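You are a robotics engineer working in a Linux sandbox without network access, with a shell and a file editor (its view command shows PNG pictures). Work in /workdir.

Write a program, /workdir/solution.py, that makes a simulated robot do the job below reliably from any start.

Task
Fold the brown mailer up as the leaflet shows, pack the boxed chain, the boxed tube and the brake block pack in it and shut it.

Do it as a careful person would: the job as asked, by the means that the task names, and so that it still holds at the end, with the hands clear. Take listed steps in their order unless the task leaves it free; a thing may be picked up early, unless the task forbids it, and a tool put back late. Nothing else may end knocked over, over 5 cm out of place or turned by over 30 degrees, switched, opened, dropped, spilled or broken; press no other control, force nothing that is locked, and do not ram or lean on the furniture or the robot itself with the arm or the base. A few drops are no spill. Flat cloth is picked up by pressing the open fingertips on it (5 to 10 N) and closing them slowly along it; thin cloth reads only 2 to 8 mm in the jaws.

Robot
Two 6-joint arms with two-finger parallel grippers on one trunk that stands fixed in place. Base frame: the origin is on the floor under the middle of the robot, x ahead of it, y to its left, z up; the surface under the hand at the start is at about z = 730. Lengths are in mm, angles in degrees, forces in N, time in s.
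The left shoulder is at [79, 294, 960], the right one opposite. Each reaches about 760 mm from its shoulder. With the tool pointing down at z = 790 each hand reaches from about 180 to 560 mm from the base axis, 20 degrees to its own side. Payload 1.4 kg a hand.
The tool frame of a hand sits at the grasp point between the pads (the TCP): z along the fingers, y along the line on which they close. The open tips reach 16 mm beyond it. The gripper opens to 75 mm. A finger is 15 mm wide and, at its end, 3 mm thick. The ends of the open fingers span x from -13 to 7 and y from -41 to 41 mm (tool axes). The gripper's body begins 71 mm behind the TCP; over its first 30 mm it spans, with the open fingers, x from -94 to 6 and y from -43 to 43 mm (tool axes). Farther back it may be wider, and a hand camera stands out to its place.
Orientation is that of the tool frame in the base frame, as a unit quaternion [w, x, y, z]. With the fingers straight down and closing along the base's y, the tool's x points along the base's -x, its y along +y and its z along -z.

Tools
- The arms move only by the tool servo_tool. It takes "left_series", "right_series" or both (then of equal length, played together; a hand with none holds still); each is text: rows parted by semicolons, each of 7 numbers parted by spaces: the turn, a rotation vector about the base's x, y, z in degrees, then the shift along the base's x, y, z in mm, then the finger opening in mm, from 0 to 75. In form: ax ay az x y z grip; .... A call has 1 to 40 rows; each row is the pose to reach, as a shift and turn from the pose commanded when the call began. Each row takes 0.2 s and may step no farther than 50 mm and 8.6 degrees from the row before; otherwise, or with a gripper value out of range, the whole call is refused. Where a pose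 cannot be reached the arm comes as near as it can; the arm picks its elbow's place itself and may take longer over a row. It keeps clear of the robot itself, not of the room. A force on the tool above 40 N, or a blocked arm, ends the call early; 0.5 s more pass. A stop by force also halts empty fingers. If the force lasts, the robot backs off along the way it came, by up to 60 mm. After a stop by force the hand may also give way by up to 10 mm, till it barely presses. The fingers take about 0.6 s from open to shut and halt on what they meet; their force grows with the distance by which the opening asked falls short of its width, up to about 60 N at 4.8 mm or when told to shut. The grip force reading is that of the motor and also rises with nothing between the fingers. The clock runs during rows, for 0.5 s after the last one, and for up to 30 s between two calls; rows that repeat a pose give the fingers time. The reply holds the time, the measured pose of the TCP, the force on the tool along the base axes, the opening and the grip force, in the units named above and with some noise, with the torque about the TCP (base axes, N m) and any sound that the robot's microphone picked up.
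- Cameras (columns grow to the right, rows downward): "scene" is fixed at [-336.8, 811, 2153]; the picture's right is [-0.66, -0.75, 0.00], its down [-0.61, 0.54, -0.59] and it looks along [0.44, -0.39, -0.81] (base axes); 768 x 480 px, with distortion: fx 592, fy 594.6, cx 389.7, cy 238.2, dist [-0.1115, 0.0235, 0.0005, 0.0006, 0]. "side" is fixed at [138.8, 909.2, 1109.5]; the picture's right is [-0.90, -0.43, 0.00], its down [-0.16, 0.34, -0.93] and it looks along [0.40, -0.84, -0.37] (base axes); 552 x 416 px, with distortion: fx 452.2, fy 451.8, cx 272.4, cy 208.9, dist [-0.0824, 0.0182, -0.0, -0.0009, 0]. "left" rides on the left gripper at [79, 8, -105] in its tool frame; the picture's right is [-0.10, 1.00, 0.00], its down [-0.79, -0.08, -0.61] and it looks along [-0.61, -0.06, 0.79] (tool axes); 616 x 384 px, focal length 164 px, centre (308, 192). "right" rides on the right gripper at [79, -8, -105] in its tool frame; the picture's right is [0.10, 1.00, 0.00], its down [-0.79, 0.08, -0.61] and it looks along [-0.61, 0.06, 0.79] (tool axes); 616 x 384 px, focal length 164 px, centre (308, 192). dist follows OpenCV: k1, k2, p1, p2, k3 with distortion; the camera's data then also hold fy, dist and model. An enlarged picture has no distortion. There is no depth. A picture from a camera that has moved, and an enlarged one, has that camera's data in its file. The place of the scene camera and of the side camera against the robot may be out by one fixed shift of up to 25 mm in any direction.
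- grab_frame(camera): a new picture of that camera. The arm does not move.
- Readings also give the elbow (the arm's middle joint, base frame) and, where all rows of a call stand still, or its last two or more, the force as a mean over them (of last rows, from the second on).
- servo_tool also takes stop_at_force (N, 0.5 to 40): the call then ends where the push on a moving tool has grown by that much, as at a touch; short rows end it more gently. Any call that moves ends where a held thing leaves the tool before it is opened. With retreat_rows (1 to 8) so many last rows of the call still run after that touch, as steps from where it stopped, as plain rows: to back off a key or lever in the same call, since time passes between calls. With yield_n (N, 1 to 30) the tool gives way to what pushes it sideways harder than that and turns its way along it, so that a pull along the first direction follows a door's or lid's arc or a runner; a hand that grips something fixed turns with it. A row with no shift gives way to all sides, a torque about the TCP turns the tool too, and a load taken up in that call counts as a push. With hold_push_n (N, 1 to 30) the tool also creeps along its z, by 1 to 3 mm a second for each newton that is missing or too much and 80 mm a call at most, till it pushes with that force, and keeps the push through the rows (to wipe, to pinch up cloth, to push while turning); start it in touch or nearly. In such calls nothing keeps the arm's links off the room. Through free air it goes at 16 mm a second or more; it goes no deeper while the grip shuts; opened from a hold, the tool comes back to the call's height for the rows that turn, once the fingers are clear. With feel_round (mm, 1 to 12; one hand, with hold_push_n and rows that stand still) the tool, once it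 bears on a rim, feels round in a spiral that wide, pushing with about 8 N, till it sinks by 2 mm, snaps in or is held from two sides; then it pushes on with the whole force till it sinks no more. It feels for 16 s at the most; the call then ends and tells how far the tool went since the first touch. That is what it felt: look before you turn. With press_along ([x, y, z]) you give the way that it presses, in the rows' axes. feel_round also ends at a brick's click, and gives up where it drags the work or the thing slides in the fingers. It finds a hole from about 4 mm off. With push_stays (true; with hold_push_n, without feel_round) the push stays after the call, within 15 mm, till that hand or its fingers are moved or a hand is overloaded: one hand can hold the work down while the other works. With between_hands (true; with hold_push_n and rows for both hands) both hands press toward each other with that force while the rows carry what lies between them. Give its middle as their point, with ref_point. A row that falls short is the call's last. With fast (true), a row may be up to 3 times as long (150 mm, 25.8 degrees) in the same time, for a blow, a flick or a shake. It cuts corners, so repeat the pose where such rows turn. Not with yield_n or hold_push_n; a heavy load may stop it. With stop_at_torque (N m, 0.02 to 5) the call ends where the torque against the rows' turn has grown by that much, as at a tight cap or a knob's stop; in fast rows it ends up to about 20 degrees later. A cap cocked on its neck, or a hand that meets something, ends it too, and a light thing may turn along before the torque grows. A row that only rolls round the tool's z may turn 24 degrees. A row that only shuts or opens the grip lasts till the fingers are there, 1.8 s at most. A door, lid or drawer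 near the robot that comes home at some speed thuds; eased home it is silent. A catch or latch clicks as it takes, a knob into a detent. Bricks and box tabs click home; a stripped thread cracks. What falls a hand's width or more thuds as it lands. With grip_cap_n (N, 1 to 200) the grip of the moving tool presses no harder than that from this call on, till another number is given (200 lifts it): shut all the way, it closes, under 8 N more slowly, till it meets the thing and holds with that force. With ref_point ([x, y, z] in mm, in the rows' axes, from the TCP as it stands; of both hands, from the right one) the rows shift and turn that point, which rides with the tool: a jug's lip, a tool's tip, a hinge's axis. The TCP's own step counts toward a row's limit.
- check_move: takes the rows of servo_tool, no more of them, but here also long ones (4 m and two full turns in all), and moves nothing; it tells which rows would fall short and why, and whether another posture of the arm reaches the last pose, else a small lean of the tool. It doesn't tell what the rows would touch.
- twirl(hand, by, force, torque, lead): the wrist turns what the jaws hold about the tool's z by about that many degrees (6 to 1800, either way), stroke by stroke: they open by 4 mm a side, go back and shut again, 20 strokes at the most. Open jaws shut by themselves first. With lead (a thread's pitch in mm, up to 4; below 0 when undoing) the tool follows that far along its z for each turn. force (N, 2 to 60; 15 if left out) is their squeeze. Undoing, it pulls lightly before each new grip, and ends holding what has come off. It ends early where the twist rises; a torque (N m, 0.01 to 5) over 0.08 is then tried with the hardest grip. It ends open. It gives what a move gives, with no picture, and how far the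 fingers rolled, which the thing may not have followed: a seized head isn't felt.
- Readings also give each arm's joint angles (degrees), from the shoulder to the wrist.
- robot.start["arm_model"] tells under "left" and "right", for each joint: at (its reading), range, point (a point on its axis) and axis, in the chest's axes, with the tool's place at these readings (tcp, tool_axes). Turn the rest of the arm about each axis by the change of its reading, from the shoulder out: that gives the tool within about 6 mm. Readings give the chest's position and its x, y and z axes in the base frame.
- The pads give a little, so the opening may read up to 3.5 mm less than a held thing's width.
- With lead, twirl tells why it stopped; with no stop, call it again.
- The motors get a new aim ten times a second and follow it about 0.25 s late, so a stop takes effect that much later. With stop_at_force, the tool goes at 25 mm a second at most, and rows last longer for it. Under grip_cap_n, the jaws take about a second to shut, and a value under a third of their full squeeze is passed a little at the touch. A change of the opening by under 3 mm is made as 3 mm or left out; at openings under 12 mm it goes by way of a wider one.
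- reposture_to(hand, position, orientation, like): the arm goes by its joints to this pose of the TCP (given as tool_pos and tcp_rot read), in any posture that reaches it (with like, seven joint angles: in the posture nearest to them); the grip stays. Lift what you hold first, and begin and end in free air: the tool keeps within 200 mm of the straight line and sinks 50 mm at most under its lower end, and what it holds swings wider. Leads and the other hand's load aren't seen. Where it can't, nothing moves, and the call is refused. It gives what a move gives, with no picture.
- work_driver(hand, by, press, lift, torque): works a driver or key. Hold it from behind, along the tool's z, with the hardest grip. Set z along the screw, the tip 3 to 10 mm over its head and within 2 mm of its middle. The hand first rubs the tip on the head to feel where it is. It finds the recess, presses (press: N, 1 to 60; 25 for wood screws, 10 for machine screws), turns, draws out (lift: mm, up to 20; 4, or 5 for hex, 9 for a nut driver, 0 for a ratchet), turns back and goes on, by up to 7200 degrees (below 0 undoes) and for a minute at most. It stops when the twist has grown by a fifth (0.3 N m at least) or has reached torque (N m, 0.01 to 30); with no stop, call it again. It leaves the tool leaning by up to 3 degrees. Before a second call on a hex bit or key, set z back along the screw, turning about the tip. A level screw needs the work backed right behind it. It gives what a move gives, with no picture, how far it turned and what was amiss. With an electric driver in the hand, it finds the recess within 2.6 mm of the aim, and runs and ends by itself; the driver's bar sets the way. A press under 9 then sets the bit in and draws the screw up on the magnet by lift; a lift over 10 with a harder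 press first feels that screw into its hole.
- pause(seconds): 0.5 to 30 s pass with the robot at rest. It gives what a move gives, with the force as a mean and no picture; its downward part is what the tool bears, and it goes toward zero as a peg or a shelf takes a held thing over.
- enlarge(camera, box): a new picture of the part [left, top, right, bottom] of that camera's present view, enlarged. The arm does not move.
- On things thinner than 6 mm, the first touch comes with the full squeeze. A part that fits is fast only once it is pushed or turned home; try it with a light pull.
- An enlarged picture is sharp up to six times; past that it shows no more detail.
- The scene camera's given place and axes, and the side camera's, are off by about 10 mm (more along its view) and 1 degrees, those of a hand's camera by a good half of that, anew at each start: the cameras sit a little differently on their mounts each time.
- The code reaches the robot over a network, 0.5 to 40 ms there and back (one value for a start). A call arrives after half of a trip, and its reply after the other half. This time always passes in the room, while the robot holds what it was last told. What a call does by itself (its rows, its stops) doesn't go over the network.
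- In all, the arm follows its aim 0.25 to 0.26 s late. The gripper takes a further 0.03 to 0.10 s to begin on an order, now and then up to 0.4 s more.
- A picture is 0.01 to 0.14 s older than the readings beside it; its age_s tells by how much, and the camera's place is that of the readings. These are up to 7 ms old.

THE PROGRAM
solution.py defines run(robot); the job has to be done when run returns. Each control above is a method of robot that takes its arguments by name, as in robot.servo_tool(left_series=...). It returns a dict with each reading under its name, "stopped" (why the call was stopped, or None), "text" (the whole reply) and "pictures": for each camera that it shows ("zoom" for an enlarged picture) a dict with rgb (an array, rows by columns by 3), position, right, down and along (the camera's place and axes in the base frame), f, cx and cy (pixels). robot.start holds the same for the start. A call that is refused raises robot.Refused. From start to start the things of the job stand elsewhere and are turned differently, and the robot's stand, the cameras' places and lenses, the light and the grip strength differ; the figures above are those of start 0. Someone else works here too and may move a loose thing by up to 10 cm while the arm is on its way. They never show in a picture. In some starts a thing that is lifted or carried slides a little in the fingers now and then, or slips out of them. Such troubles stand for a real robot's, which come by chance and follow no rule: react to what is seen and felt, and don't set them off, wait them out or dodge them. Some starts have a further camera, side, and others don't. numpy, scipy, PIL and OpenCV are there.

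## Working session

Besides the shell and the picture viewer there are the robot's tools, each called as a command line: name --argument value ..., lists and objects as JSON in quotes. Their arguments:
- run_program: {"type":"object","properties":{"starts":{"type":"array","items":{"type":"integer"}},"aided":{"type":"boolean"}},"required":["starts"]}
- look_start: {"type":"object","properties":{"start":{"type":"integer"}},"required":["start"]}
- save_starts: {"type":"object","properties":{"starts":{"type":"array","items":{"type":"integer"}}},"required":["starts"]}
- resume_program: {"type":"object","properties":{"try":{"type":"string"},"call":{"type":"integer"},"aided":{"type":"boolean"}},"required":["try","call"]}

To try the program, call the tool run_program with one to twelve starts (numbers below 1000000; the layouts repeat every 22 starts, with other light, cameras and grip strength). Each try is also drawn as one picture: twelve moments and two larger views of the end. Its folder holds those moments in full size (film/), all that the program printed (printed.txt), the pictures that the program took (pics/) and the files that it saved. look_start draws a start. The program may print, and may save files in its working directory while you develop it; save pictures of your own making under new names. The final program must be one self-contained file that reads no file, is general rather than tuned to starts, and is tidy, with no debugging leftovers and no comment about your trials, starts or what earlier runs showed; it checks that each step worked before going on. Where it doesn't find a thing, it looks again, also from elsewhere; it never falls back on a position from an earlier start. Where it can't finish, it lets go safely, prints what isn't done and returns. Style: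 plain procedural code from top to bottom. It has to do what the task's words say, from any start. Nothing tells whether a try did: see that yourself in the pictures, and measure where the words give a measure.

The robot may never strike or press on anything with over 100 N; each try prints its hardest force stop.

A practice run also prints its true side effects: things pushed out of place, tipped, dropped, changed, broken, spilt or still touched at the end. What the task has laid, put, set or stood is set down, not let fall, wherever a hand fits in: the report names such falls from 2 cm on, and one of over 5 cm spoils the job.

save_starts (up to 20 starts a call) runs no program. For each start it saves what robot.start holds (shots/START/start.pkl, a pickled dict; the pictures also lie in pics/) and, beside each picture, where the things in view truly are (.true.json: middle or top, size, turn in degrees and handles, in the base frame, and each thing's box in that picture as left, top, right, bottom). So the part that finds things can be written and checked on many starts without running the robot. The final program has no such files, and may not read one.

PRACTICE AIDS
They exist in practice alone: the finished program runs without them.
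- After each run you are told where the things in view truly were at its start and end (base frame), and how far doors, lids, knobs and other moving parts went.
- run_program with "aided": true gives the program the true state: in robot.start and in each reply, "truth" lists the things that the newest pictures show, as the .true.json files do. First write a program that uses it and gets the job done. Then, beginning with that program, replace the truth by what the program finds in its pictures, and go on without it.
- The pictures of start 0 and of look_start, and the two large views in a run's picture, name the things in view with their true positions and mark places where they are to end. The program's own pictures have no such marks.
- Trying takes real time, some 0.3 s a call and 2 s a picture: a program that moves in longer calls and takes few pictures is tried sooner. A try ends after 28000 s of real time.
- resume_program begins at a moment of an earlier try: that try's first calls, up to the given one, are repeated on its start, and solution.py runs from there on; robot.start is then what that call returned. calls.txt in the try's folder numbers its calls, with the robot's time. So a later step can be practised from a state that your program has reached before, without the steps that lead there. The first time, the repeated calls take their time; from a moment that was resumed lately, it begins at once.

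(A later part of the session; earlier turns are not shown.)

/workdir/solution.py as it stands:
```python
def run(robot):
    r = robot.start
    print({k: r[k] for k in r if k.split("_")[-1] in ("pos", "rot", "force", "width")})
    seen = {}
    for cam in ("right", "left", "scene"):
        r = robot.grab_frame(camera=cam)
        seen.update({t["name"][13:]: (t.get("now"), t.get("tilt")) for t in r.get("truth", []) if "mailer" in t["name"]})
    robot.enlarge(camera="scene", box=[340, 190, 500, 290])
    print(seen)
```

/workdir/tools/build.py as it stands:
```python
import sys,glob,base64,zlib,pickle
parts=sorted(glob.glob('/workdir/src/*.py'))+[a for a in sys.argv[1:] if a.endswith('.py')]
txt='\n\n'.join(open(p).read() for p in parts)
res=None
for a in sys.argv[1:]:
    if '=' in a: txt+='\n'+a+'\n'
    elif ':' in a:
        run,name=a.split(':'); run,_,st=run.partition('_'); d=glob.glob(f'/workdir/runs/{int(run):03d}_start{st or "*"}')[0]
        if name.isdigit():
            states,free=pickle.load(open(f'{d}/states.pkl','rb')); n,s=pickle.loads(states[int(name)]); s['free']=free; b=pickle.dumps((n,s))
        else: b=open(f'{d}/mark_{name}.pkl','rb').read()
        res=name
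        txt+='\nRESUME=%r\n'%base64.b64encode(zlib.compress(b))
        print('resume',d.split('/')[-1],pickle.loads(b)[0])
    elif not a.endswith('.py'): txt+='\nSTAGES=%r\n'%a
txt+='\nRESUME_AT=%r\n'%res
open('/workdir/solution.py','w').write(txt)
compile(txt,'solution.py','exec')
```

resume_program --try "116_start154" --call 260 --aided true

```text
start 154: the program ran to its end; ended at 569 s after 4 calls; force stops 0; side effects: spares mailer right back ear is still touched; picture: runs/119_start154/film.png
truly, at the start (base frame, mm): brown mailer middle [407.0, 270.0, 731.0], turned -61.0 degrees; boxed chain middle [454.0, -181.0, 749.0], turned -156.0 degrees; brown mailer inside top [410.0, 272.0, 733.0], turned -61.0 degrees; boxed tube middle [486.0, -256.0, 755.0], turned -159.0 degrees; brake block pack middle [425.0, -111.0, 748.0], turned -157.0 degrees; brown mailer front wall middle [329.0, 226.0, 731.0], turned to 0.0 degrees (shut 90.0, open 0.0); brown mailer right front ear middle [389.0, 121.0, 731.0], turned to -0.0 degrees (shut 90.0, open 0.0); brown mailer left front ear middle [271.0, 333.0, 731.0], turned to -0.0 degrees (shut 90.0, open 0.0); brown mailer right outer wall middle [470.0, 157.0, 731.0], turned to -0.0 degrees (shut 90.0, open 0.0); brown mailer right wall top middle [486.0, 127.0, 731.0], turned to 0.0 degrees (shut 90.0, open 0.0); brown mailer right inner wall middle [502.0, 98.0, 731.0], turned to 0.0 degrees (shut 90.0, open 0.0); brown mailer left outer wall middle [344.0, 382.0, 731.0], turned to -0.0 degrees (shut 90.0, open 0.0); brown mailer back wall middle [485.0, 313.0, 731.0], turned to -0.0 degrees (shut 90.0, open 0.0); brown mailer left wall top middle [328.0, 412.0, 731.0], turned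 to 0.0 degrees (shut 90.0, open 0.0); brown mailer right back ear middle [543.0, 207.0, 731.0], turned to 0.0 degrees (shut 90.0, open 0.0); brown mailer left inner wall middle [311.0, 441.0, 731.0], turned to 0.0 degrees (shut 90.0, open 0.0)
truly, at the end (base frame, mm): brown mailer middle [431.0, 128.0, 732.0], turned -64.0 degrees; boxed chain middle [454.0, -181.0, 749.0], turned -156.0 degrees; brown mailer inside top [435.0, 130.0, 733.0], turned -64.0 degrees; boxed tube middle [486.0, -256.0, 755.0], turned -159.0 degrees; brake block pack middle [425.0, -111.0, 748.0], turned -157.0 degrees; brown mailer right back ear middle [520.0, 66.0, 771.0], turned to 90.2 degrees (shut 90.0, open 0.0); brown mailer right outer wall middle [485.0, 16.0, 748.0], turned to 31.1 degrees (shut 90.0, open 0.0); brown mailer right front ear middle [437.0, 25.0, 765.0], turned to 88.5 degrees (shut 90.0, open 0.0); brown mailer right wall top middle [498.0, -10.0, 765.0], turned to 0.7 degrees (shut 90.0, open 0.0); brown mailer left front ear middle [354.0, 197.0, 765.0], turned to 87.8 degrees (shut 90.0, open 0.0); brown mailer right inner wall middle [510.0, -36.0, 783.0], turned to 0.6 degrees (shut 90.0, open 0.0); brown mailer left wall top middle [364.0, 266.0, 766.0], turned to 1.0 degrees (shut 90.0, open 0.0); brown mailer left outer wall middle [377.0, 240.0, 748.0], turned to 31.9 degrees (shut 90.0, open 0.0); brown mailer left back ear middle [438.0, 237.0, 771.0], turned to 89.5 degrees (shut 90.0, open 0.0); brown mailer left inner wall middle [352.0, 291.0, 784.0], turned to 0.9 degrees (shut 90.0, open 0.0); brown mailer right lid wing middle [591.0, 84.0, 832.0], turned to 1.2 degrees (shut 90.0, open 0.0)
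truly, parts that move: brown mailer front wall turns from 90 (shut) to 0 (open) degrees: 0 at the start, 0 to 0 on the way, 0 at the end; brown mailer right front ear turns from 90 (shut) to 0 (open) degrees: -0 at the start, -0 to 88.5 on the way, 88.5 at the end; brown mailer left front ear turns from 90 (shut) to 0 (open) degrees: -0 at the start, -0 to 87.8 on the way, 87.8 at the end; brown mailer right outer wall turns from 90 (shut) to 0 (open) degrees: -0 at the start, -0 to 31.1 on the way, 31.1 at the end; brown mailer right wall top turns from 90 (shut) to 0 (open) degrees: 0 at the start, 0 to 0.7 on the way, 0.7 at the end; brown mailer right inner wall turns from 90 (shut) to 0 (open) degrees: 0 at the start, 0 to 0.6 on the way, 0.6 at the end; brown mailer left outer wall turns from 90 (shut) to 0 (open) degrees: -0 at the start, -0 to 31.9 on the way, 31.9 at the end; brown mailer back wall turns from 90 (shut) to 0 (open) degrees: -0 at the start, -0 to 56.6 on the way, 56.3 at the end
{'left_tool_pos': [374.3, 201.5, 846.3], 'left_tcp_rot': [0.239, -0.208, 0.946, 0.063], 'left_force': [-4.5, 2.1, -0.4], 'left_width': 23.9, 'left_grasp_force': 0.1, 'right_tool_pos': [489.4, 54.5, 795.3], 'right_tcp_rot': [0.287, -0.182, 0.937, 0.077], 'right_force': [1.1, 1.1, 1.9], 'right_width': 2.0, 'right_grasp_force': 59.7}
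{'': (None, 0), 'inside': (None, None), 'right back ear': (90.2, None), 'right outer wall': (31.1, None), 'right front ear': (88.5, None), 'right wall top': (0.7, None), 'left front ear': (87.8, None), 'right inner wall': (0.6, None), 'left wall top': (1.0, None), 'left outer wall': (31.9, None), 'left back ear': (89.5, None), 'left inner wall': (0.9, None), 'right lid wing': (1.2, None), 'back wall': (56.3, None)}
```

resume_program --try "116_start154" --call 262 --aided true

```text
start 154: the program ran to its end; ended at 574 s after 4 calls; force stops 0; side effects: spares mailer right back ear is still touched; picture: runs/120_start154/film.png
truly, at the start (base frame, mm): brown mailer middle [407.0, 270.0, 731.0], turned -61.0 degrees; boxed chain middle [454.0, -181.0, 749.0], turned -156.0 degrees; brown mailer inside top [410.0, 272.0, 733.0], turned -61.0 degrees; boxed tube middle [486.0, -256.0, 755.0], turned -159.0 degrees; brake block pack middle [425.0, -111.0, 748.0], turned -157.0 degrees; brown mailer front wall middle [329.0, 226.0, 731.0], turned to 0.0 degrees (shut 90.0, open 0.0); brown mailer right front ear middle [389.0, 121.0, 731.0], turned to -0.0 degrees (shut 90.0, open 0.0); brown mailer left front ear middle [271.0, 333.0, 731.0], turned to -0.0 degrees (shut 90.0, open 0.0); brown mailer right outer wall middle [470.0, 157.0, 731.0], turned to -0.0 degrees (shut 90.0, open 0.0); brown mailer right wall top middle [486.0, 127.0, 731.0], turned to 0.0 degrees (shut 90.0, open 0.0); brown mailer right inner wall middle [502.0, 98.0, 731.0], turned to 0.0 degrees (shut 90.0, open 0.0); brown mailer left outer wall middle [344.0, 382.0, 731.0], turned to -0.0 degrees (shut 90.0, open 0.0); brown mailer back wall middle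 [485.0, 313.0, 731.0], turned to -0.0 degrees (shut 90.0, open 0.0); brown mailer left wall top middle [328.0, 412.0, 731.0], turned to 0.0 degrees (shut 90.0, open 0.0); brown mailer right back ear middle [543.0, 207.0, 731.0], turned to 0.0 degrees (shut 90.0, open 0.0); brown mailer left inner wall middle [311.0, 441.0, 731.0], turned to 0.0 degrees (shut 90.0, open 0.0)
truly, at the end (base frame, mm): brown mailer middle [434.0, 129.0, 731.0], turned -66.0 degrees; boxed chain middle [454.0, -181.0, 749.0], turned -156.0 degrees; brown mailer inside top [437.0, 131.0, 733.0], turned -66.0 degrees; boxed tube middle [486.0, -256.0, 755.0], turned -159.0 degrees; brake block pack middle [425.0, -111.0, 748.0], turned -157.0 degrees; brown mailer right back ear middle [513.0, 60.0, 768.0], turned to 89.1 degrees (shut 90.0, open 0.0); brown mailer right outer wall middle [485.0, 15.0, 747.0], turned to 31.0 degrees (shut 90.0, open 0.0); brown mailer right front ear middle [437.0, 26.0, 765.0], turned to 88.5 degrees (shut 90.0, open 0.0); brown mailer right wall top middle [497.0, -11.0, 765.0], turned to 0.7 degrees (shut 90.0, open 0.0); brown mailer left front ear middle [358.0, 200.0, 765.0], turned to 87.8 degrees (shut 90.0, open 0.0); brown mailer right inner wall middle [509.0, -37.0, 783.0], turned to 0.6 degrees (shut 90.0, open 0.0); brown mailer left wall top middle [371.0, 269.0, 766.0], turned to 1.0 degrees (shut 90.0, open 0.0); brown mailer left outer wall middle [382.0, 242.0, 748.0], turned to 31.8 degrees (shut 90.0, open 0.0); brown mailer left back ear middle [435.0, 234.0, 768.0], turned to 89.5 degrees (shut 90.0, open 0.0); brown mailer left inner wall middle [359.0, 294.0, 784.0], turned to 0.9 degrees (shut 90.0, open 0.0); brown mailer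 right lid wing middle [570.0, 70.0, 844.0], turned to 1.2 degrees (shut 90.0, open 0.0)
truly, parts that move: brown mailer front wall turns from 90 (shut) to 0 (open) degrees: 0 at the start, 0 to 0 on the way, 0 at the end; brown mailer right front ear turns from 90 (shut) to 0 (open) degrees: -0 at the start, -0 to 88.5 on the way, 88.5 at the end; brown mailer left front ear turns from 90 (shut) to 0 (open) degrees: -0 at the start, -0 to 87.8 on the way, 87.8 at the end; brown mailer right outer wall turns from 90 (shut) to 0 (open) degrees: -0 at the start, -0 to 31.1 on the way, 31 at the end; brown mailer right wall top turns from 90 (shut) to 0 (open) degrees: 0 at the start, 0 to 0.7 on the way, 0.7 at the end; brown mailer right inner wall turns from 90 (shut) to 0 (open) degrees: 0 at the start, 0 to 0.6 on the way, 0.6 at the end; brown mailer left outer wall turns from 90 (shut) to 0 (open) degrees: -0 at the start, -0 to 31.9 on the way, 31.8 at the end; brown mailer back wall turns from 90 (shut) to 0 (open) degrees: -0 at the start, -0 to 69.8 on the way, 69.8 at the end
{'left_tool_pos': [371.7, 201.9, 846.2], 'left_tcp_rot': [0.233, -0.207, 0.948, 0.065], 'left_force': [-0.1, 0.0, -0.5], 'left_width': 27.9, 'left_grasp_force': 0.1, 'right_tool_pos': [475.7, 47.4, 782.1], 'right_tcp_rot': [0.387, -0.17, 0.9, 0.106], 'right_force': [-2.4, -3.5, 10.0], 'right_width': 2.0, 'right_grasp_force': 59.9}
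{'': (None, 0), 'inside': (None, None), 'right back ear': (89.1, None), 'right outer wall': (31.0, None), 'right front ear': (88.5, None), 'right wall top': (0.7, None), 'left front ear': (87.8, None), 'right inner wall': (0.6, None), 'left wall top': (1.0, None), 'left outer wall': (31.8, None), 'left back ear': (89.5, None), 'left inner wall': (0.9, None), 'right lid wing': (1.2, None), 'back wall': (69.8, None)}
```

```bash
cd /workdir && for d in runs/112_start11[1-4] runs/114_start140; do echo == $d; awk '/MARK to_work_place/{f=1} /MARK stand_walls/{f=0} f' $d/trace.txt | cut -c1-150 | grep -v "release\|travel" | head -26; done
```

```text
== runs/112_start111
[246 540s] MARK to_work_place real 856 M432,127,-62 BW=-0 FW=76 LBE=92 LFE=89 LIW=1 LOW=30 LWT=1 RBE=93 RFE=89 ROW=30 RWT=1
[248 546s] take>place l @-97,97,35 z-1,-14 F0,2,-2 w23.9 g0
[249 547s] take>place l @-96,96,35 z0,-14 F4,11,-3 w23.9 g0
[250 548s] take>shut_on_card l @-94,99,37 z0,-13 F-4,-7,0 w1.9 g57 M436,128,-62,t1 BW=0 LBE=90
[251 554s] stand_walls>hold_walls l @-94,39,50 z0,57 F-3,-2,7 w1.9 g57 M431,126,-63 BW=71
[253 558s] fit glance r ok 86/106:0.31 err-1,-2,-1 BW=71
[254 560s] take_other_ear>place r @94,27,49 z0,30 F0,0,3 w30.0 g0
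[255 561s] take_other_ear>place r @95,32,48 z0,31 F2,-11,2 w30.0 g0
[256 562s] take_other_ear>shut_on_card r @95,32,49 z0,31 F3,-11,2 w1.9 g57 RBE=90
[260 566s] stand_walls>hold_walls l @-92,-13,101 z0,25 F-4,-4,0 w23.9 g0
[261 570s] stand_walls>hold_walls r @94,18,36 z0,46 F-1,-2,7 w1.9 g56 M435,127,-64,t1 RBE=88
[262 571s] clamp_ears>glance l @-94,-16,100 z0,25 F0,0,-1 w28.1 g0 M435,127,-64
[263 571s] fit glance l ok 88/111:0.30 err-1,0,-1 BW=86
[264 574s] clamp_ears>place l @-95,1,22 z0,44 F-1,0,2 w28.1 g0
[265 575s] clamp_ears>place l @-95,1,21 z0,44 F-2,-2,3 w28.1 g0
[266 578s] hold_walls>clamp_ears l @-95,3,21 z0,44 F2,0,1 w2.7 g14 LFE=90
[267 580s] hold_walls>clamp_ears l @-95,6,8 z0,44 F0,-3,13 w2.7 g12 M435,127,-65 LFE=91 RBE=87
[268 581s] hold_walls>clamp_ears l @-95,6,7 z0,44 F-3,-7,14 w2.3 g57 LFE=90
[272 586s] stand_walls>hold_walls l @-95,5,7 z0,44 F1,0,12 w2.3 g57
[273 587s] hold_walls>glance r @81,-28,126 z0,28 F4,-9,0 w39.9 g0 BW=88 FW=87
[274 587s] fit glance r ok 85/118:0.24 err-2,1,0 FW=88 BW=88 LOW=33 !RBE93/87
== runs/112_start112
[232 497s] MARK to_work_place real 786 M403,128,-67 BW=-0 FW=79 LBE=92 LFE=88 LIW=1 LOW=31 LWT=1 RBE=93 RFE=89 ROW=31 RWT=1
[234 503s] take>place l @-98,97,34 z-1,-17 F3,9,-1 w24.1 g0
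[235 504s] take>place l @-95,96,37 z0,-17 F3,9,-2 w24.1 g0
[236 504s] take>shut_on_card l @-95,95,37 z0,-17 F4,11,-1 w2.0 g51 M402,129,-67 BW=0 LBE=90
[237 511s] stand_walls>hold_walls l @-94,37,49 z0,57 F1,0,4 w2.2 g51 M404,128,-67 BW=74
[239 515s] fit glance r ok 96/121:0.31 err-4,-3,-1 BW=73 !LLW-10/1 !RBE84/93
[240 517s] take_other_ear>place r @96,28,48 z0,31 F0,-1,1 w29.7 g0
[241 518s] take_other_ear>place r @95,28,46 z0,30 F3,-8,2 w29.7 g0
[242 519s] take_other_ear>shut_on_card r @94,27,46 z0,30 F-1,3,2 w2.0 g51 RBE=90
[246 524s] stand_walls>hold_walls l @-94,-16,100 z0,25 F-3,-4,0 w24.1 g0
[247 526s] stand_walls>hold_walls r @95,17,35 z0,43 F0,-2,8 w2.0 g52 M407,129,-68
[248 527s] clamp_ears>glance l @-95,-18,100 z0,24 F2,1,0 w28.1 g0
[249 527s] fit glance l ok 84/109:0.28 err-5,-2,0 BW=87 !LLW-10/1 !RBE83/90
[250 530s] clamp_ears>place l @-95,1,21 z0,43 F1,1,2 w28.1 g0
[251 531s] clamp_ears>place l @-94,2,18 z0,44 F-2,-1,4 w28.1 g0 LOW=30 RBE=89
[252 534s] hold_walls>clamp_ears l @-93,3,19 z0,44 F0,2,-1 w2.7 g13 LBE=91 LFE=91
[253 536s] hold_walls>clamp_ears l @-95,5,7 z0,44 F-2,-6,17 w2.9 g9
[254 537s] hold_walls>clamp_ears l @-95,5,7 z0,44 F-1,-5,19 w2.3 g51
[258 541s] stand_walls>hold_walls l @-95,5,7 z0,44 F3,-2,13 w2.2 g51
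[259 542s] hold_walls>glance r @80,-30,128 z0,28 F4,-8,0 w40.0 g0 BW=88 FW=88
[260 542s] fit glance r ok 81/109:0.26 err-6,-2,-1 FW=89 BW=88 !LLW-10/1
== runs/112_start113
[246 555s] MARK to_work_place real 884 M442,129,-65 BW=-0 FW=79 LBE=90 LFE=88 LOW=30 LWT=1 RBE=88 RFE=90 ROW=32
[248 560s] take>place l @-97,99,38 z0,-11 F-5,-10,1 w24.1 g0
[249 561s] take>place l @-95,97,36 z0,-11 F-5,-11,1 w24.1 g0
[250 562s] take>shut_on_card l @-95,96,36 z0,-11 F5,11,3 w2.2 g56 M441,128,-65 FW=78
[251 568s] stand_walls>hold_walls l @-95,41,52 z0,57 F-1,-2,8 w2.2 g57 M446,127,-65 BW=68
[253 572s] fit glance r ok 99/121:0.33 err-11,-3,0 BW=67
[254 574s] take_other_ear>place r @96,35,52 z0,30 F3,-11,2 w30.3 g0
[255 575s] take_other_ear>place r @95,33,51 z0,30 F1,-3,2 w30.3 g0
[256 576s] take_other_ear>shut_on_card r @93,33,50 z0,30 F3,-8,2 w1.9 g56 RBE=90
[260 581s] stand_walls>hold_walls l @-94,-14,101 z0,25 F-2,-3,0 w24.1 g0
[261 584s] stand_walls>hold_walls r @93,18,36 z-1,50 F0,1,7 w1.9 g57 M451,130,-65 RBE=89
[262 586s] clamp_ears>glance l @-95,-17,100 z0,24 F-1,-1,0 w28.1 g0
[263 586s] fit glance l ok 84/106:0.30 err-12,-1,-1 BW=87
[264 588s] clamp_ears>place l @-93,2,21 z0,44 F-1,1,2 w28.1 g0
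[265 589s] clamp_ears>place l @-95,1,19 z0,44 F0,1,4 w28.1 g0
[266 591s] hold_walls>clamp_ears l @-94,2,19 z0,44 F-1,-1,1 w2.6 g14 LFE=89
[267 594s] hold_walls>clamp_ears l @-96,6,8 z0,44 F-1,-2,12 w3.0 g10 M452,131,-67 LBE=90 LFE=90 RBE=88
[268 594s] hold_walls>clamp_ears l @-95,6,8 z0,44 F1,-1,13 w2.2 g57
[272 598s] stand_walls>hold_walls l @-95,5,8 z0,44 F0,1,11 w2.2 g57 LFE=90
[273 600s] hold_walls>glance r @81,-28,128 z0,29 F2,-3,2 w40.0 g0 BW=89
[274 600s] fit glance r ok 94/116:0.32 err-13,-1,-1 FW=86 BW=89
== runs/112_start114
[246 548s] MARK to_work_place real 846 M441,143,-62 BW=0 FW=78 LBE=92 LFE=88 LIW=1 LOW=31 LWT=1 RBE=94 RFE=89 ROW=31 RWT=1
[248 553s] take>place l @-95,100,36 z0,-10 F-6,-11,1 w23.8 g0
[249 554s] take>place l @-96,95,34 z0,-12 F2,2,-1 w23.8 g0
[250 555s] take>shut_on_card l @-96,95,35 z0,-11 F5,10,1 w2.1 g56 M441,144,-62 BW=-0 LBE=90
[251 560s] stand_walls>hold_walls l @-95,41,51 z0,57 F-1,0,5 w2.1 g56 M440,143,-62 BW=68
[253 565s] fit glance r ok 90/115:0.30 err-9,-9,-1 BW=67
[254 567s] take_other_ear>place r @95,30,51 z0,30 F2,-7,3 w29.7 g0
[255 568s] take_other_ear>place r @95,34,50 z0,31 F2,-11,1 w29.7 g0
[256 569s] take_other_ear>shut_on_card r @95,33,48 z0,30 F2,-6,3 w2.1 g56 RBE=90
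[260 573s] stand_walls>hold_walls l @-94,-13,102 z0,25 F-4,-3,0 w24.1 g0
[261 577s] stand_walls>hold_walls r @95,17,34 z0,49 F1,-1,6 w2.1 g56 M445,146,-64,t1 RBE=88 RFE=88
[262 578s] clamp_ears>glance l @-95,-16,101 z0,25 F0,-1,0 w28.0 g0
[263 578s] fit glance l ok 83/102:0.32 err-9,-8,-1 BW=87 !RBE94/88 !RIW8/1
[264 581s] clamp_ears>place l @-93,0,21 z0,44 F-2,-1,1 w28.0 g0
[265 582s] clamp_ears>place l @-94,3,20 z0,44 F1,0,4 w28.0 g0 LOW=30
[266 584s] hold_walls>clamp_ears l @-94,4,20 z0,44 F-2,-2,2 w2.8 g14 LBE=91 LFE=91
[267 587s] hold_walls>clamp_ears l @-94,5,9 z0,44 F-3,-6,20 w2.8 g11 M445,146,-65 LBE=92 LFE=92 RBE=87 RFE=87
[268 588s] hold_walls>clamp_ears l @-94,5,9 z0,44 F-5,-7,18 w2.1 g56
[272 592s] stand_walls>hold_walls l @-94,5,9 z0,44 F-1,-6,14 w2.1 g56 FW=80
[273 594s] hold_walls>glance r @83,-29,129 z0,28 F0,0,2 w39.9 g0 BW=88
[274 594s] fit glance r ok 86/118:0.25 err-11,-7,-1 FW=81 !RBE94/87
[275 596s] take_other_ear>glance r @94,-39,79 z0,49 F1,1,-4 w30.1 g0
[276 596s] fit glance r ok 58/80:0.23 err-9,-6,-1 !RBE94/87 !RIW8/1
[277 598s] take_other_ear>place r @96,15,39 z0,50 F3,-7,2 w30.1 g0
[278 600s] take_other_ear>place r @95,18,37 z0,50 F2,-5,3 w30.1 g0
[279 600s] take_other_ear>shut_on_card r @96,18,37 z0,50 F2,-6,4 w2.1 g56 RBE=91
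== runs/114_start140
[273 580s] MARK to_work_place real 748 M412,158,-60 BW=0 FW=78 LBE=91 LFE=88 LOW=31 LWT=1 RBE=91 RFE=89 ROW=31
[275 586s] take>place l @-95,95,36 z0,-20 F-3,-4,0 w23.9 g0
[276 586s] take>place l @-95,97,37 z0,-20 F-1,-5,-2 w23.9 g0
[277 587s] take>shut_on_card l @-96,96,37 z0,-20 F-2,-2,0 w2.1 g58 M411,157,-60 LBE=90
[278 594s] stand_walls>hold_walls l @-93,34,47 z0,57 F0,-1,9 w2.1 g58 M414,155,-61 BW=77 LBE=91 LOW=30
[280 598s] fit glance r ok 93/113:0.33 err-5,7,1 BW=77
[281 600s] take_other_ear>place r @94,23,44 z0,30 F2,-5,0 w30.2 g0
[282 601s] take_other_ear>place r @94,26,46 z0,31 F0,0,2 w30.2 g0
[283 602s] take_other_ear>shut_on_card r @95,26,46 z0,31 F-1,-1,3 w2.1 g58 LBE=90 RBE=90
[287 606s] stand_walls>hold_walls l @-92,-15,100 z0,25 F-4,-3,0 w23.9 g0
[288 609s] stand_walls>hold_walls r @94,19,36 z0,41 F1,-1,7 w2.1 g58 M417,157,-61
[289 610s] clamp_ears>glance l @-93,-18,99 z0,25 F-2,-1,1 w28.1 g0
[290 610s] fit glance l ok 87/105:0.33 err-5,9,1 BW=86
[291 612s] clamp_ears>place l @-91,1,20 z0,44 F0,1,4 w28.1 g0
[292 613s] clamp_ears>place l @-95,3,20 z0,44 F3,1,1 w28.1 g0
[293 616s] hold_walls>clamp_ears l @-96,3,19 z0,44 F1,0,0 w2.6 g12 LBE=89 LFE=89
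[294 619s] hold_walls>clamp_ears l @-95,6,7 z0,44 F0,-4,14 w2.9 g13 M417,158,-62 LBE=91 LFE=91
[295 620s] hold_walls>clamp_ears l @-95,6,7 z0,44 F-4,-6,13 w2.1 g58
[299 624s] stand_walls>hold_walls l @-93,5,7 z0,44 F-3,-2,9 w2.1 g58
[300 626s] hold_walls>glance r @79,-29,125 z0,28 F2,-3,0 w40.0 g0 BW=88 FW=90
[301 626s] fit glance r ok 83/112:0.26 err-6,9,1 FW=90 BW=89
```

```bash
cd /workdir && cp old/final_116.py solution.py && cat src/d_see.py && grep -n "def expect" -A14 src/c_blank.py && cat tools/bw.py && cat exp/inj*.py
```

```text
# ---------------------------------------------------------------- seeing with the hands' cameras
WIDE = [98, 0, 518, 262]
APEX = vec(6.0, 2.0, 0.0)


def told_camera(picture):
    R = np.column_stack([picture["right"], picture["down"], picture["along"]])
    return frame(picture["position"], Rotation.from_matrix(R).as_matrix())


def photo(hand, box=WIDE):
    picture = dict(S["robot"].enlarge(camera=hand, box=box)["pictures"]["zoom"])
    q = S[hand]["joints"]
    picture.update(hand=hand, joints=q, width=S[hand]["width"],
                   mount=inv(forward(S[hand]["chain"], q)[0]) @ told_camera(picture))
    return picture


def mount(picture, x):
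    error = x[PART[picture["hand"]]]
    return frame(error[6:9]) @ picture["mount"] @ frame(0, from_rotvec(error[9:12]))


def camera(picture, x=None):
    x = S["x"] if x is None else x
    slack = x[PART["play"]]
    return real(picture["hand"], picture["joints"], x) @ frame(slack[:3], from_rotvec(slack[3:])) @ mount(picture, x)


def project(picture, C, points):
    local = apply(inv(C), points)
    return picture["f"] * local[..., :2] / np.maximum(local[..., 2:], 1.0) + [picture["cx"] - 0.5, picture["cy"] - 0.5]


def sample(image, pixels):
    grid = pixels.astype(np.float32).reshape(-1, pixels.shape[-2], 2)
    values = cv2.remap(image, grid[..., 0], grid[..., 1], cv2.INTER_LINEAR, borderValue=[np.nan] * 4)
    return values.reshape(pixels.shape[:-1] + image.shape[2:])


def root(doubt):
    """Columns that span the doubt, each one standard deviation long."""
    size, ways = np.linalg.eigh(doubt)
    return ways[:, size > 1e-6] * np.sqrt(size[size > 1e-6])


def see_fingertips(hand):
    """Learn how the camera sits on its mount from where the open fingers' ends show."""
    picture = photo(hand, [231, 125, 385, 221])
    red, _, blue = cv2.split(cv2.GaussianBlur(picture["rgb"].astype(np.float32), (0, 0), 0.8))
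    grey = cv2.blur(red - blue, (3, 3)) < 0.62 * np.median((red - blue)[:200])
    dark = (grey & (red < (np.percentile(red[-60:], 10) + np.median(red[:200])) / 2)).astype(np.uint8)
    labels = cv2.connectedComponents(cv2.morphologyEx(dark, cv2.MORPH_OPEN, np.ones((7, 7))))[1]
    tips = np.array([(APEX + [0, picture["width"] / 2, 0]) * [1, s, 1] for s in (-1, 1)])
    expected = project(picture, mount(picture, S["x"]), tips)
    across = unit(expected[1] - expected[0])
    seen = []
    for corner in (labels[-50:, :110], labels[-50:, -110:]):
        if not corner.any():
            return False
        pixels = np.argwhere(labels == np.bincount(corner[corner > 0]).argmax())[:, ::-1]
        height = pixels @ [across[1], -across[0]]
        end = pixels[height > height.max() - 5].mean(0)
        seen.append(end + 2.5 * vec(across[1], -across[0]))
    L = root(S["doubt"])
    fit = least_squares(lambda z: np.r_[(project(picture, mount(picture, S["x"] + L @ z), tips) - seen).ravel(), z],
                        np.zeros(L.shape[1]))
    if fit.cost > 12:
        return False
    S.update(x=S["x"] + L @ fit.x, doubt=L @ np.linalg.inv(fit.jac.T @ fit.jac) @ L.T)
    return True


def brown_parts(picture):
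    """Where a picture shows card or wood."""
    r, g, b = np.moveaxis(cv2.blur(np.log(picture["rgb"].astype(np.float32) + 4), (3, 3)), 2, 0)
    brown = (r - b > 0.2) & (r - b < 1.15) & (r - g > 0.02) & (r - g < 0.55)
    if brown.any():
        brown &= (g > np.median(g[brown]) - 0.95) & (g - b > 0.55 * np.percentile((g - b)[brown], 75))
    return brown | (r > 5.53) & (g - b > 0.08) & (g - b < 0.5)


def finger_shadow(picture, x):
    """Where the hand's own fingers stand in its picture."""
    covered = np.zeros(picture["rgb"].shape[:2], np.uint8)
    for s in (-1, 1):
        corners = [(px, s * (picture["width"] / 2 + py), pz) for pz, back, thick in ((2, -8, 5), (-45, -47, 17))
                   for px in (7, back) for py in (-1.5, thick)]
        pixels = project(picture, mount(picture, x), np.array(corners))
        cv2.fillConvexPoly(covered, cv2.convexHull(pixels.round().astype(np.int32)), 1)
    return covered > 0


def card_image(picture):
    """Brightness and redness, as logarithms; blank where a wide patch is neither card nor wood."""
    logs = np.log(picture["rgb"].astype(np.float32) + 4)
    foreign = cv2.morphologyEx((~brown_parts(picture)).astype(np.uint8), cv2.MORPH_OPEN, np.ones((9, 9)))
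    image = np.dstack([logs[..., 1], 3 * cv2.blur(logs[..., 0] - logs[..., 1], (3, 3))])
    image[(cv2.erode(foreign, np.ones((11, 11))) > 0) | finger_shadow(picture, S["x"])] = np.nan
    return image


def line_points(x, flat):
    F = np.array(list(panel_frames(x).values()))[LINE_PANEL]
    return np.einsum("nij,n...j->n...i", F[:, :3, :3], flat) + F[:, None, :3, 3]


def line_middles(picture, x):
    return project(picture, camera(picture, x), line_points(x, LINE_ENDS).mean(1))


def card_sides(x, eye):
    """For the lines on the mailer's outline, as the eye sees it, the side on which the card lies; 0 for the rest."""
    ends, frames = line_points(x, LINE_ENDS) - eye, panel_frames(x)
    aside = np.cross(ends[:, 1], ends[:, 0])
    aside *= 6 / np.linalg.norm(aside, axis=1, keepdims=True)
    return sum(s * hidden(eye + 9 * (ends.mean(1) + s * aside), eye, frames) for s in (1, -1))


def line_peaks(picture, image, x, reach, wanted):
    """For each line in view, the likeliest places across it (pixels from where x has it) and how clear they are."""
    C, middle = camera(picture, x), LINE_ENDS.mean(1, keepdims=True)
    points = line_points(x, np.concatenate([LINE_ENDS, middle, middle + LINE_OUT[:, None]], 1))
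    pixels = project(picture, C, points)
    along = pixels[:, 1] - pixels[:, 0]
    length = np.linalg.norm(along, axis=1)
    normal = along[:, ::-1] * [1, -1] / np.maximum(length, 1e-6)[:, None]
    depth = apply(inv(C), points[:, 2])[:, 2]
    bent = np.abs(np.r_[0, x[PART["folds"]]])[LINE_PANEL] > 25
    band = (LINE_KIND == SLOT) | (LINE_KIND == CREASE) & ~bent
    scale = np.where(band, np.abs(((pixels[:, 3] - pixels[:, 2]) * normal).sum(1)), picture["f"] / np.maximum(depth, 1))
    covered = hidden(points[:, :2].reshape(-1, 3), C[:3, 3], panel_frames(x)).reshape(-1, 2).any(1)
    sight = C[:3, 3] - points[:, 2]
    face = ((points[:, 3] - points[:, 2]) * sight).sum(1) / np.linalg.norm(sight, axis=1)
    unclear = band & (np.abs(middle[:, 0, 0]) > 150) | (LINE_KIND == FLUTES) & ((face * scale < 0.9) | (length < 18))
    use = np.flatnonzero(wanted & ~covered & ~unclear & (depth > 40) & (scale > 0.3) & (length > 2)
                         & ~np.isnan(sample(image, pixels[:, :3])).any((1, 2)))
    if not len(use):
        return None
    band, scale = band[use], scale[use]
    step = np.where(band, 0.6 * scale, 0.6)
    offsets = step[:, None] * np.arange(-reach - 10, reach + 11)
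    grid = (pixels[use, 0, None, None] + np.linspace(0, 1, 16)[:, None, None] * along[use, None, None]
            + offsets[:, None, :, None] * normal[use, None, None])
    strips = sample(image, grid)
    profile = strips.mean(1)
    stripes = gaussian_filter1d(np.median(np.abs(strips[:, 2:] - strips[:, :-2])[..., 0], 1), 2, 1, truncate=2.5)
    shade = profile[..., 0] - np.ma.masked_invalid(profile[..., 0]).mean(1, keepdims=True).filled(0)
    ridge = gaussian_filter1d(shade, 3.5, 1, order=2, truncate=3.5)
    edge = np.linalg.norm(gaussian_filter1d(profile, 1.3, 1, order=1, truncate=3), axis=-1)
    side = card_sides(x, C[:3, 3])[use, None]
    lighter, redder = side * np.moveaxis(gaussian_filter1d(profile, 6, 1, order=1, truncate=2), -1, 0)
    edge *= np.where((side == 0) | (lighter > 0.015), 1, np.nan_to_num(redder / 0.002, nan=1).clip(0.01, 1))
    kind = LINE_KIND[use, None]
    response = np.nan_to_num(np.select([kind == FLUTES, kind == SLOT, band[:, None]],
                                       [stripes / 0.1, ridge / 0.0048, ridge / 0.0012], edge / 0.012))
    before, here, after = response[:, :-2], response[:, 1:-1], response[:, 2:]
    peaks = np.where((here > before) & (here >= after) & (here > 0) & (before * after != 0), here, 0)
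    places = offsets[:, 1:-1] + step[:, None] * 0.5 * (before - after) / np.minimum(before - 2 * here + after, -1e-6)
    best = np.argsort(-peaks, 1)[:, :6]
    clear = np.take_along_axis(peaks, best, 1) ** 3
    noise = np.hypot(0.4, scale * np.where((LINE_KIND[use] == CREASE) & ~band, 1.3, 0.45))
    return use, normal[use], np.take_along_axis(places, best, 1).clip(-999, 999), clear / (1 + clear), noise


def best_match(A, z0, places, clear, noise, tries, blur):
    """The parameters that put the most lines on peaks; lines move by A per unit of the parameters."""
    z = z0 + np.random.default_rng(0).normal(size=(tries, len(z0))) * np.linspace(0, 1.3, tries)[:, None]
    sway = np.linalg.norm(A, axis=1)
    for share in [*np.geomspace(blur, 0.02, 12), 0, 0, 0]:
        spread = np.hypot(noise, share * sway)
        miss = places - ((z - z0) @ A.T)[..., None]
        like = clear * np.exp(-0.5 * (miss / spread[:, None]) ** 2)
        total = like.sum(-1) + 1e-12
        weight = total / (total + 0.1) / spread ** 2
        goal = (like * places).sum(-1) / total + A @ z0
        normal = A.T * weight[:, None] @ A + np.eye(len(z0))
        z = np.linalg.solve(normal, ((weight * goal) @ A)[..., None])[..., 0]
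    best = np.argmax(np.log(total + 0.1).sum(1) - 0.5 * (z ** 2).sum(1))
    return z[best], normal[best], total[best] / (total[best] + 0.1)


def line_sway(picture, x, L):
    """How far each line's middle moves in the picture for each column of L."""
    now = line_middles(picture, x)
    return np.stack([(line_middles(picture, x + 0.01 * column) - now) / 0.01 for column in L.T], -1)


def fit_lines(picture, image, x, doubt, wanted):
    """The estimates and their doubt, brought into line with a picture, and how well each line in view matched."""
    L = root(doubt)
    z = np.zeros(L.shape[1])
    for reach, tries, blur in ((55, 120, 0.4), (20, 1, 0.1), (8, 1, 0.03)):
        found = line_peaks(picture, image, x + L @ z, reach, wanted)
        if found is None:
            return x, doubt, np.zeros(1)
        use, normal, places, clear, noise = found
        A = np.einsum("nik,ni->nk", line_sway(picture, x + L @ z, L)[use], normal)
        z, sure, matched = best_match(A, z, places, clear, noise, tries, blur)
    return x + L @ z, L @ np.linalg.inv(sure) @ L.T, matched


def outline_scores(picture, image, x, wanted, shifts, yaw, gap):
    """For each shift of the mailer, how plainly each piece of its outline parts the redder card from the wood."""
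    C = camera(picture, x)
    outward = line_points(x, LINE_ENDS + LINE_OUT[:, None]) - line_points(x, LINE_ENDS)
    rims = (LINE_KIND == EDGE) & (outward[:, 0, 2] > 0.7)
    sides = card_sides(x, C[:3, 3]) * (LINE_ENDS[:, 0, 2] > 1) * (wanted & ~rims)
    ends = apply(box_frame(x) @ frame(0, turn(UP, yaw)) @ inv(box_frame(x)), line_points(x, LINE_ENDS)[sides != 0])
    pixels = project(picture, C, ends + np.reshape(shifts, (-1, 1, 1, 3)))
    scale = gap * sides[sides != 0] / np.linalg.norm(ends[:, 1] - ends[:, 0], axis=1)
    inward = (pixels[:, :, 1] - pixels[:, :, 0])[..., ::-1] * [1, -1] * scale[:, None]
    smooth = cv2.blur(np.nan_to_num(image, nan=1e4), (5, 5))
    smooth[smooth > 9] = np.nan
    inner, outer = (sample(smooth, pixels.mean(2) + s * inward) for s in (1, -1))
    lighter, redder = np.moveaxis(inner - outer, -1, 0)
    shaded = (lighter > 0.12) & (redder < 0.04)  # wood in shade is as red as card
    return np.where(shaded, np.nan, np.tanh(redder / 0.05))


def search_mailer(picture, image, wanted, reach, swing):
    """Estimates and doubt that put the mailer's outline where the picture best shows it, within these bounds."""
    steps = np.arange(-reach, reach + 1, 12.0)
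    shifts = np.array([(a, b, 0) for a in steps for b in steps if np.hypot(a, b) < reach + 8])
    yaws = np.arange(-swing, swing + 1, 5.0)
    scores = np.array([np.nansum(outline_scores(picture, image, S["x"], wanted, shifts, yaw, 13) - 0.3, 1)
                       for yaw in yaws])
    i, j = np.unravel_index(scores.argmax(), scores.shape)
    found, doubt = S["x"].copy(), S["doubt"].copy()
    found[PART["box"]] += [*shifts[j, :2], yaws[i]]
    ahead = apply(inv(camera(picture)), line_points(found, LINE_ENDS).mean(1))
    use = ahead[:, 2] > 0.5 * np.linalg.norm(ahead, axis=1)
    x = S["x"]
    if S[picture["hand"]]["seen"] or not S[other(picture["hand"])]["seen"]:
        x = found
        doubt[PART["box"], PART["box"]] += np.diag([60.0, 60.0, 15.0]) ** 2
    L = root(doubt)
    goal = line_middles(picture, found)
    fit = least_squares(lambda z: np.r_[(line_middles(picture, x + L @ z) - goal)[use].ravel() / 70, z],
                        np.zeros(L.shape[1]), max_nfev=4)
    return x + L @ fit.x, L @ np.linalg.inv(fit.jac.T @ fit.jac) @ L.T


def merit(picture, image, x, wanted, matched):
    """Above 0 where enough lines match, and the outline runs between card and wood."""
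    outline = outline_scores(picture, image, x, wanted, np.zeros(3), 0, 7)
    parted = (np.nansum(outline) + 2) / (np.isfinite(outline).sum() + 3)
    return min(matched.sum() / (len(matched) + 6) - 0.45, parted - 0.5)


def fit_mailer(picture, wanted=True, reach=108, swing=30):
    """Bring the estimates into line with a picture, searching wider if need be; tells whether they fit."""
    expect("play", 0, [0.8, 0.8, 0.6, 0.25, 0.25, 0.2])
    image, fits = card_image(picture), []
    for wide in (False, True):
        start = search_mailer(picture, image, wanted, reach, swing) if wide else (S["x"], S["doubt"])
        x, doubt, matched = fit_lines(picture, image, *start, wanted)
        fits.append((merit(picture, image, x, wanted, matched) - 0.05 * wide, x, doubt))
        if fits[0][0] > 0.17 and S[picture["hand"]]["seen"]:
            break
    best, x, doubt = max(fits, key=lambda fit: fit[0])
    if best > 0:
        S.update(x=x, doubt=doubt)
        S[picture["hand"]]["seen"] = True
    return best > 0


def lines_of(names):
    """Which lines lie on these panels or on those that hang on them."""
    family = set(names)
    for name, (parent, *_) in PANELS.items():
        if parent in family:
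            family.add(name)
    return np.array([name in family for name in PANELS])[LINE_PANEL]


def likeliest_fold(picture, name, low, high):
    """Of a fold's angles between these, the one that the picture bears out best."""
    image, x, wanted = card_image(picture), S["x"].copy(), lines_of([name])

    def score(angle):
        x[PART["folds"].start + FOLDS.index(name)] = angle
        found = line_peaks(picture, image, x, 8, wanted)
        if found is None:
            return 0
        use, _, places, clear, noise = found
        matched = (clear * np.exp(-0.5 * (places / (noise[:, None] + 1)) ** 2)).max(1)
        return np.where(LINE_KIND[use] == FLUTES, 2 * matched - 1, matched - 0.3).sum()

    return max(np.arange(low, high + 1, 2.0), key=lambda angle: score(angle) - 0.01 * abs(angle - fold(name)))


def scan_fold(picture, name, low, high):
    expect(name, likeliest_fold(picture, name, low, high), 3)
97:def expect(what, value, spread):
98-    """Start the estimate of a fold, or of the mailer's place, afresh; with no value, from where it was."""
99-    where = np.arange(55)[PART[what]] if what in PART else [PART["folds"].start + FOLDS.index(what)]
100-    if value is not None:
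101-        S["x"][where] = value
102-    S["doubt"][where, :] = 0
103-    S["doubt"][:, where] = 0
104-    S["doubt"][where, where] = np.square(spread)
105-
106-
107-def loosen(what, spread):
108-    """Allow for a change in the last three estimates of this part: the mailer's place, or that of an arm's foot."""
109-    where = np.arange(55)[PART[what]][-3:]
110-    S["doubt"][where, where] += np.square(spread)
111-
--
113:def expect_moved(shift, spread):
114-    B = shift @ box_frame()
115-    expect("box", [*B[:2, 3], rotvec(B[:3, :3])[2]], spread)
116-
117-
118-def hidden(points, eye, frames):
119-    """Which of the points lie behind a panel, seen from the eye."""
120-    behind = np.zeros(len(points), bool)
121-    for name, F in frames.items():
122-        outline, local, source = PANELS[name][3], apply(inv(F), points), apply(inv(F), eye)
123-        crosses = local[:, 2] * source[2] < 0
124-        share = local[:, 2:] / np.where(crosses, local[:, 2] - source[2], 1)[:, None]
125-        hit = (local + share * (source - local))[:, None, :2] - outline
126-        side = np.roll(outline, -1, 0) - outline
127-        area = side[:, 0] * hit[..., 1] - side[:, 1] * hit[..., 0]
exec(open('/workdir/tools/lib.py').read())
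import re
for d in sorted(glob.glob('/workdir/runs/'+sys.argv[1])):
    out=[]
    for n in re.findall(r'\[(\d+) \d+s\] fit glance r',open(d+'/log.txt').read()):
        L_=pickle.load(open(f'{d}/look{int(n):04d}.pkl','rb'))
        load(d.split('/')[-1].replace('start','')+':'+n)
        if fold('lid')==0 or abs(L_['x'][33]-86)>.01: continue
        p=dict(L_['p'],rgb=cv2.imdecode(L_['p']['rgb'],1)); a=fold('back wall'); expect('lid',-1,4)
        scan_fold(p,'back wall',36,94); out.append(f"{n}: fit {a:.0f} scan {fold('back wall'):.0f} true {L_['truth']['back wall']['now']:.0f}")
    print(d.split('start')[-1],*out,sep=' | ')
INJ = dict(a=1, b=1)
def inj_release(hand, *a, inner=release):
    if hand == RIGHT and INJ['a']:
        INJ['a'] = 0; raise RuntimeError('injected')
    return inner(hand, *a)
release = inj_release
def inj_send(hand, joints, grips, options, inner=send):
    if hand == RIGHT and INJ['b'] and not INJ['a'] and S[LEFT]['holding'] and len(grips) == 20:
        INJ['b'] = 0; inner(hand, joints[:9], grips[:9], options); log('injected jolt')
        return 'stopped in row 9 (left hand): the force on the tool passed its limit at 41 N'
    return inner(hand, joints, grips, options)
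send = inj_send
INJ = dict(a=1)
def inj_clamp(v, drop, inner=clamp_ears):
    if INJ['a']:
        INJ['a'] = 0; v -= 7; log('injected miss')
    return inner(v, drop)
clamp_ears = inj_clamp
INJ = dict(a=3)
def inj_shut(hand, inner=shut_on_card):
    if hand == RIGHT and INJ['a']:
        INJ['a'] -= 1; raise RuntimeError('injected')
    return inner(hand)
shut_on_card = inj_shut
```

```bash
cd /workdir && cat tools/lib.py && python3 tools/build.py survey,crease_front,crease_sides,to_work_place,stand_walls
```

```text
import glob,pickle,json,sys
for _p in sorted(glob.glob('/workdir/src/*.py')): exec(compile(open(_p).read(),_p,'exec'))
class FakeRobot:
    def __init__(s,n): s.start=pickle.load(open(f'/workdir/shots/{n}/start.pkl','rb'))
def truth_of(n):
    T={}
    for f in glob.glob(f'/workdir/shots/{n}/pics/*.true.json'):
        for t in json.load(open(f))['things']: T[t['name']]=t
    return T
def log(*a): print(*a)
import builtins; print=builtins.print
def load(spec):
    run,name=spec.split(':'); run,_,s=run.partition('_'); d=glob.glob(f'/workdir/runs/{int(run):03d}_start{s or "*"}')[0]; S.clear()
    if name.isdigit():
        states,free=pickle.load(open(f'{d}/states.pkl','rb')); S.update(pickle.loads(states[int(name)])[1]); S['free']=free
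    else: S.update(pickle.load(open(f'{d}/mark_{name}.pkl','rb'))[1])
    return d
_load=load
def load(spec):
    d=_load(spec); upgrade(); return d
```

run_program --starts '[154]' --aided true

```text
start 154: the program ran to its end; ended at 560 s after 261 calls; force stops 0; side effects: spares mailer left front ear is still touched; spares mailer left back ear is still touched; picture: runs/121_start154/film.png
truly, at the start (base frame, mm): brown mailer middle [407.0, 270.0, 731.0], turned -61.0 degrees; boxed chain middle [454.0, -181.0, 749.0], turned -156.0 degrees; brown mailer inside top [410.0, 272.0, 733.0], turned -61.0 degrees; boxed tube middle [486.0, -256.0, 755.0], turned -159.0 degrees; brake block pack middle [425.0, -111.0, 748.0], turned -157.0 degrees; brown mailer front wall middle [329.0, 226.0, 731.0], turned to 0.0 degrees (shut 90.0, open 0.0); brown mailer right front ear middle [389.0, 121.0, 731.0], turned to -0.0 degrees (shut 90.0, open 0.0); brown mailer left front ear middle [271.0, 333.0, 731.0], turned to -0.0 degrees (shut 90.0, open 0.0); brown mailer right outer wall middle [470.0, 157.0, 731.0], turned to -0.0 degrees (shut 90.0, open 0.0); brown mailer right wall top middle [486.0, 127.0, 731.0], turned to 0.0 degrees (shut 90.0, open 0.0); brown mailer right inner wall middle [502.0, 98.0, 731.0], turned to 0.0 degrees (shut 90.0, open 0.0); brown mailer left outer wall middle [344.0, 382.0, 731.0], turned to -0.0 degrees (shut 90.0, open 0.0); brown mailer back wall middle [485.0, 313.0, 731.0], turned to -0.0 degrees (shut 90.0, open 0.0); brown mailer left wall top middle [328.0, 412.0, 731.0], turned to 0.0 degrees (shut 90.0, open 0.0); brown mailer right back ear middle [543.0, 207.0, 731.0], turned to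 0.0 degrees (shut 90.0, open 0.0); brown mailer left inner wall middle [311.0, 441.0, 731.0], turned to 0.0 degrees (shut 90.0, open 0.0)
truly, at the end (base frame, mm): brown mailer middle [440.0, 133.0, 731.0], turned -69.0 degrees; boxed chain middle [454.0, -181.0, 749.0], turned -156.0 degrees; brown mailer inside top [444.0, 135.0, 733.0], turned -69.0 degrees; boxed tube middle [486.0, -256.0, 755.0], turned -159.0 degrees; brake block pack middle [425.0, -111.0, 748.0], turned -157.0 degrees; brown mailer left front ear middle [375.0, 209.0, 761.0], turned to 91.4 degrees (shut 90.0, open 0.0); brown mailer left outer wall middle [395.0, 249.0, 748.0], turned to 31.9 degrees (shut 90.0, open 0.0); brown mailer left back ear middle [438.0, 233.0, 762.0], turned to 91.3 degrees (shut 90.0, open 0.0); brown mailer left wall top middle [385.0, 276.0, 766.0], turned to 1.0 degrees (shut 90.0, open 0.0); brown mailer left inner wall middle [375.0, 302.0, 784.0], turned to 0.9 degrees (shut 90.0, open 0.0); brown mailer front wall middle [385.0, 112.0, 762.0], turned to 89.5 degrees (shut 90.0, open 0.0); brown mailer right lid wing middle [540.0, 55.0, 851.0], turned to 1.2 degrees (shut 90.0, open 0.0); brown mailer right front ear middle [445.0, 31.0, 761.0], turned to 86.7 degrees (shut 90.0, open 0.0); brown mailer back wall middle [497.0, 155.0, 762.0], turned to 87.0 degrees (shut 90.0, open 0.0); brown mailer left lid wing middle [461.0, 259.0, 851.0], turned to 1.3 degrees (shut 90.0, open 0.0); brown mailer right back ear middle [507.0, 56.0, 762.0], turned to 87.4 degrees (shut 90.0, open 0.0)
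truly, parts that move: brown mailer front wall turns from 90 (shut) to 0 (open) degrees: 0 at the start, 0 to 132.2 on the way, 89.5 at the end; brown mailer right front ear turns from 90 (shut) to 0 (open) degrees: -0 at the start, -0.9 to 146.2 on the way, 86.7 at the end; brown mailer left front ear turns from 90 (shut) to 0 (open) degrees: -0 at the start, -0.4 to 149.8 on the way, 91.4 at the end; brown mailer right outer wall turns from 90 (shut) to 0 (open) degrees: -0 at the start, -0 to 63.4 on the way, 31.6 at the end; brown mailer right wall top turns from 90 (shut) to 0 (open) degrees: 0 at the start, 0 to 1.1 on the way, 0.9 at the end; brown mailer right inner wall turns from 90 (shut) to 0 (open) degrees: 0 at the start, 0 to 0.8 on the way, 0.8 at the end; brown mailer left outer wall turns from 90 (shut) to 0 (open) degrees: -0 at the start, -0 to 63.5 on the way, 31.9 at the end; brown mailer back wall turns from 90 (shut) to 0 (open) degrees: -0 at the start, -0.1 to 87 on the way, 87 at the end
```

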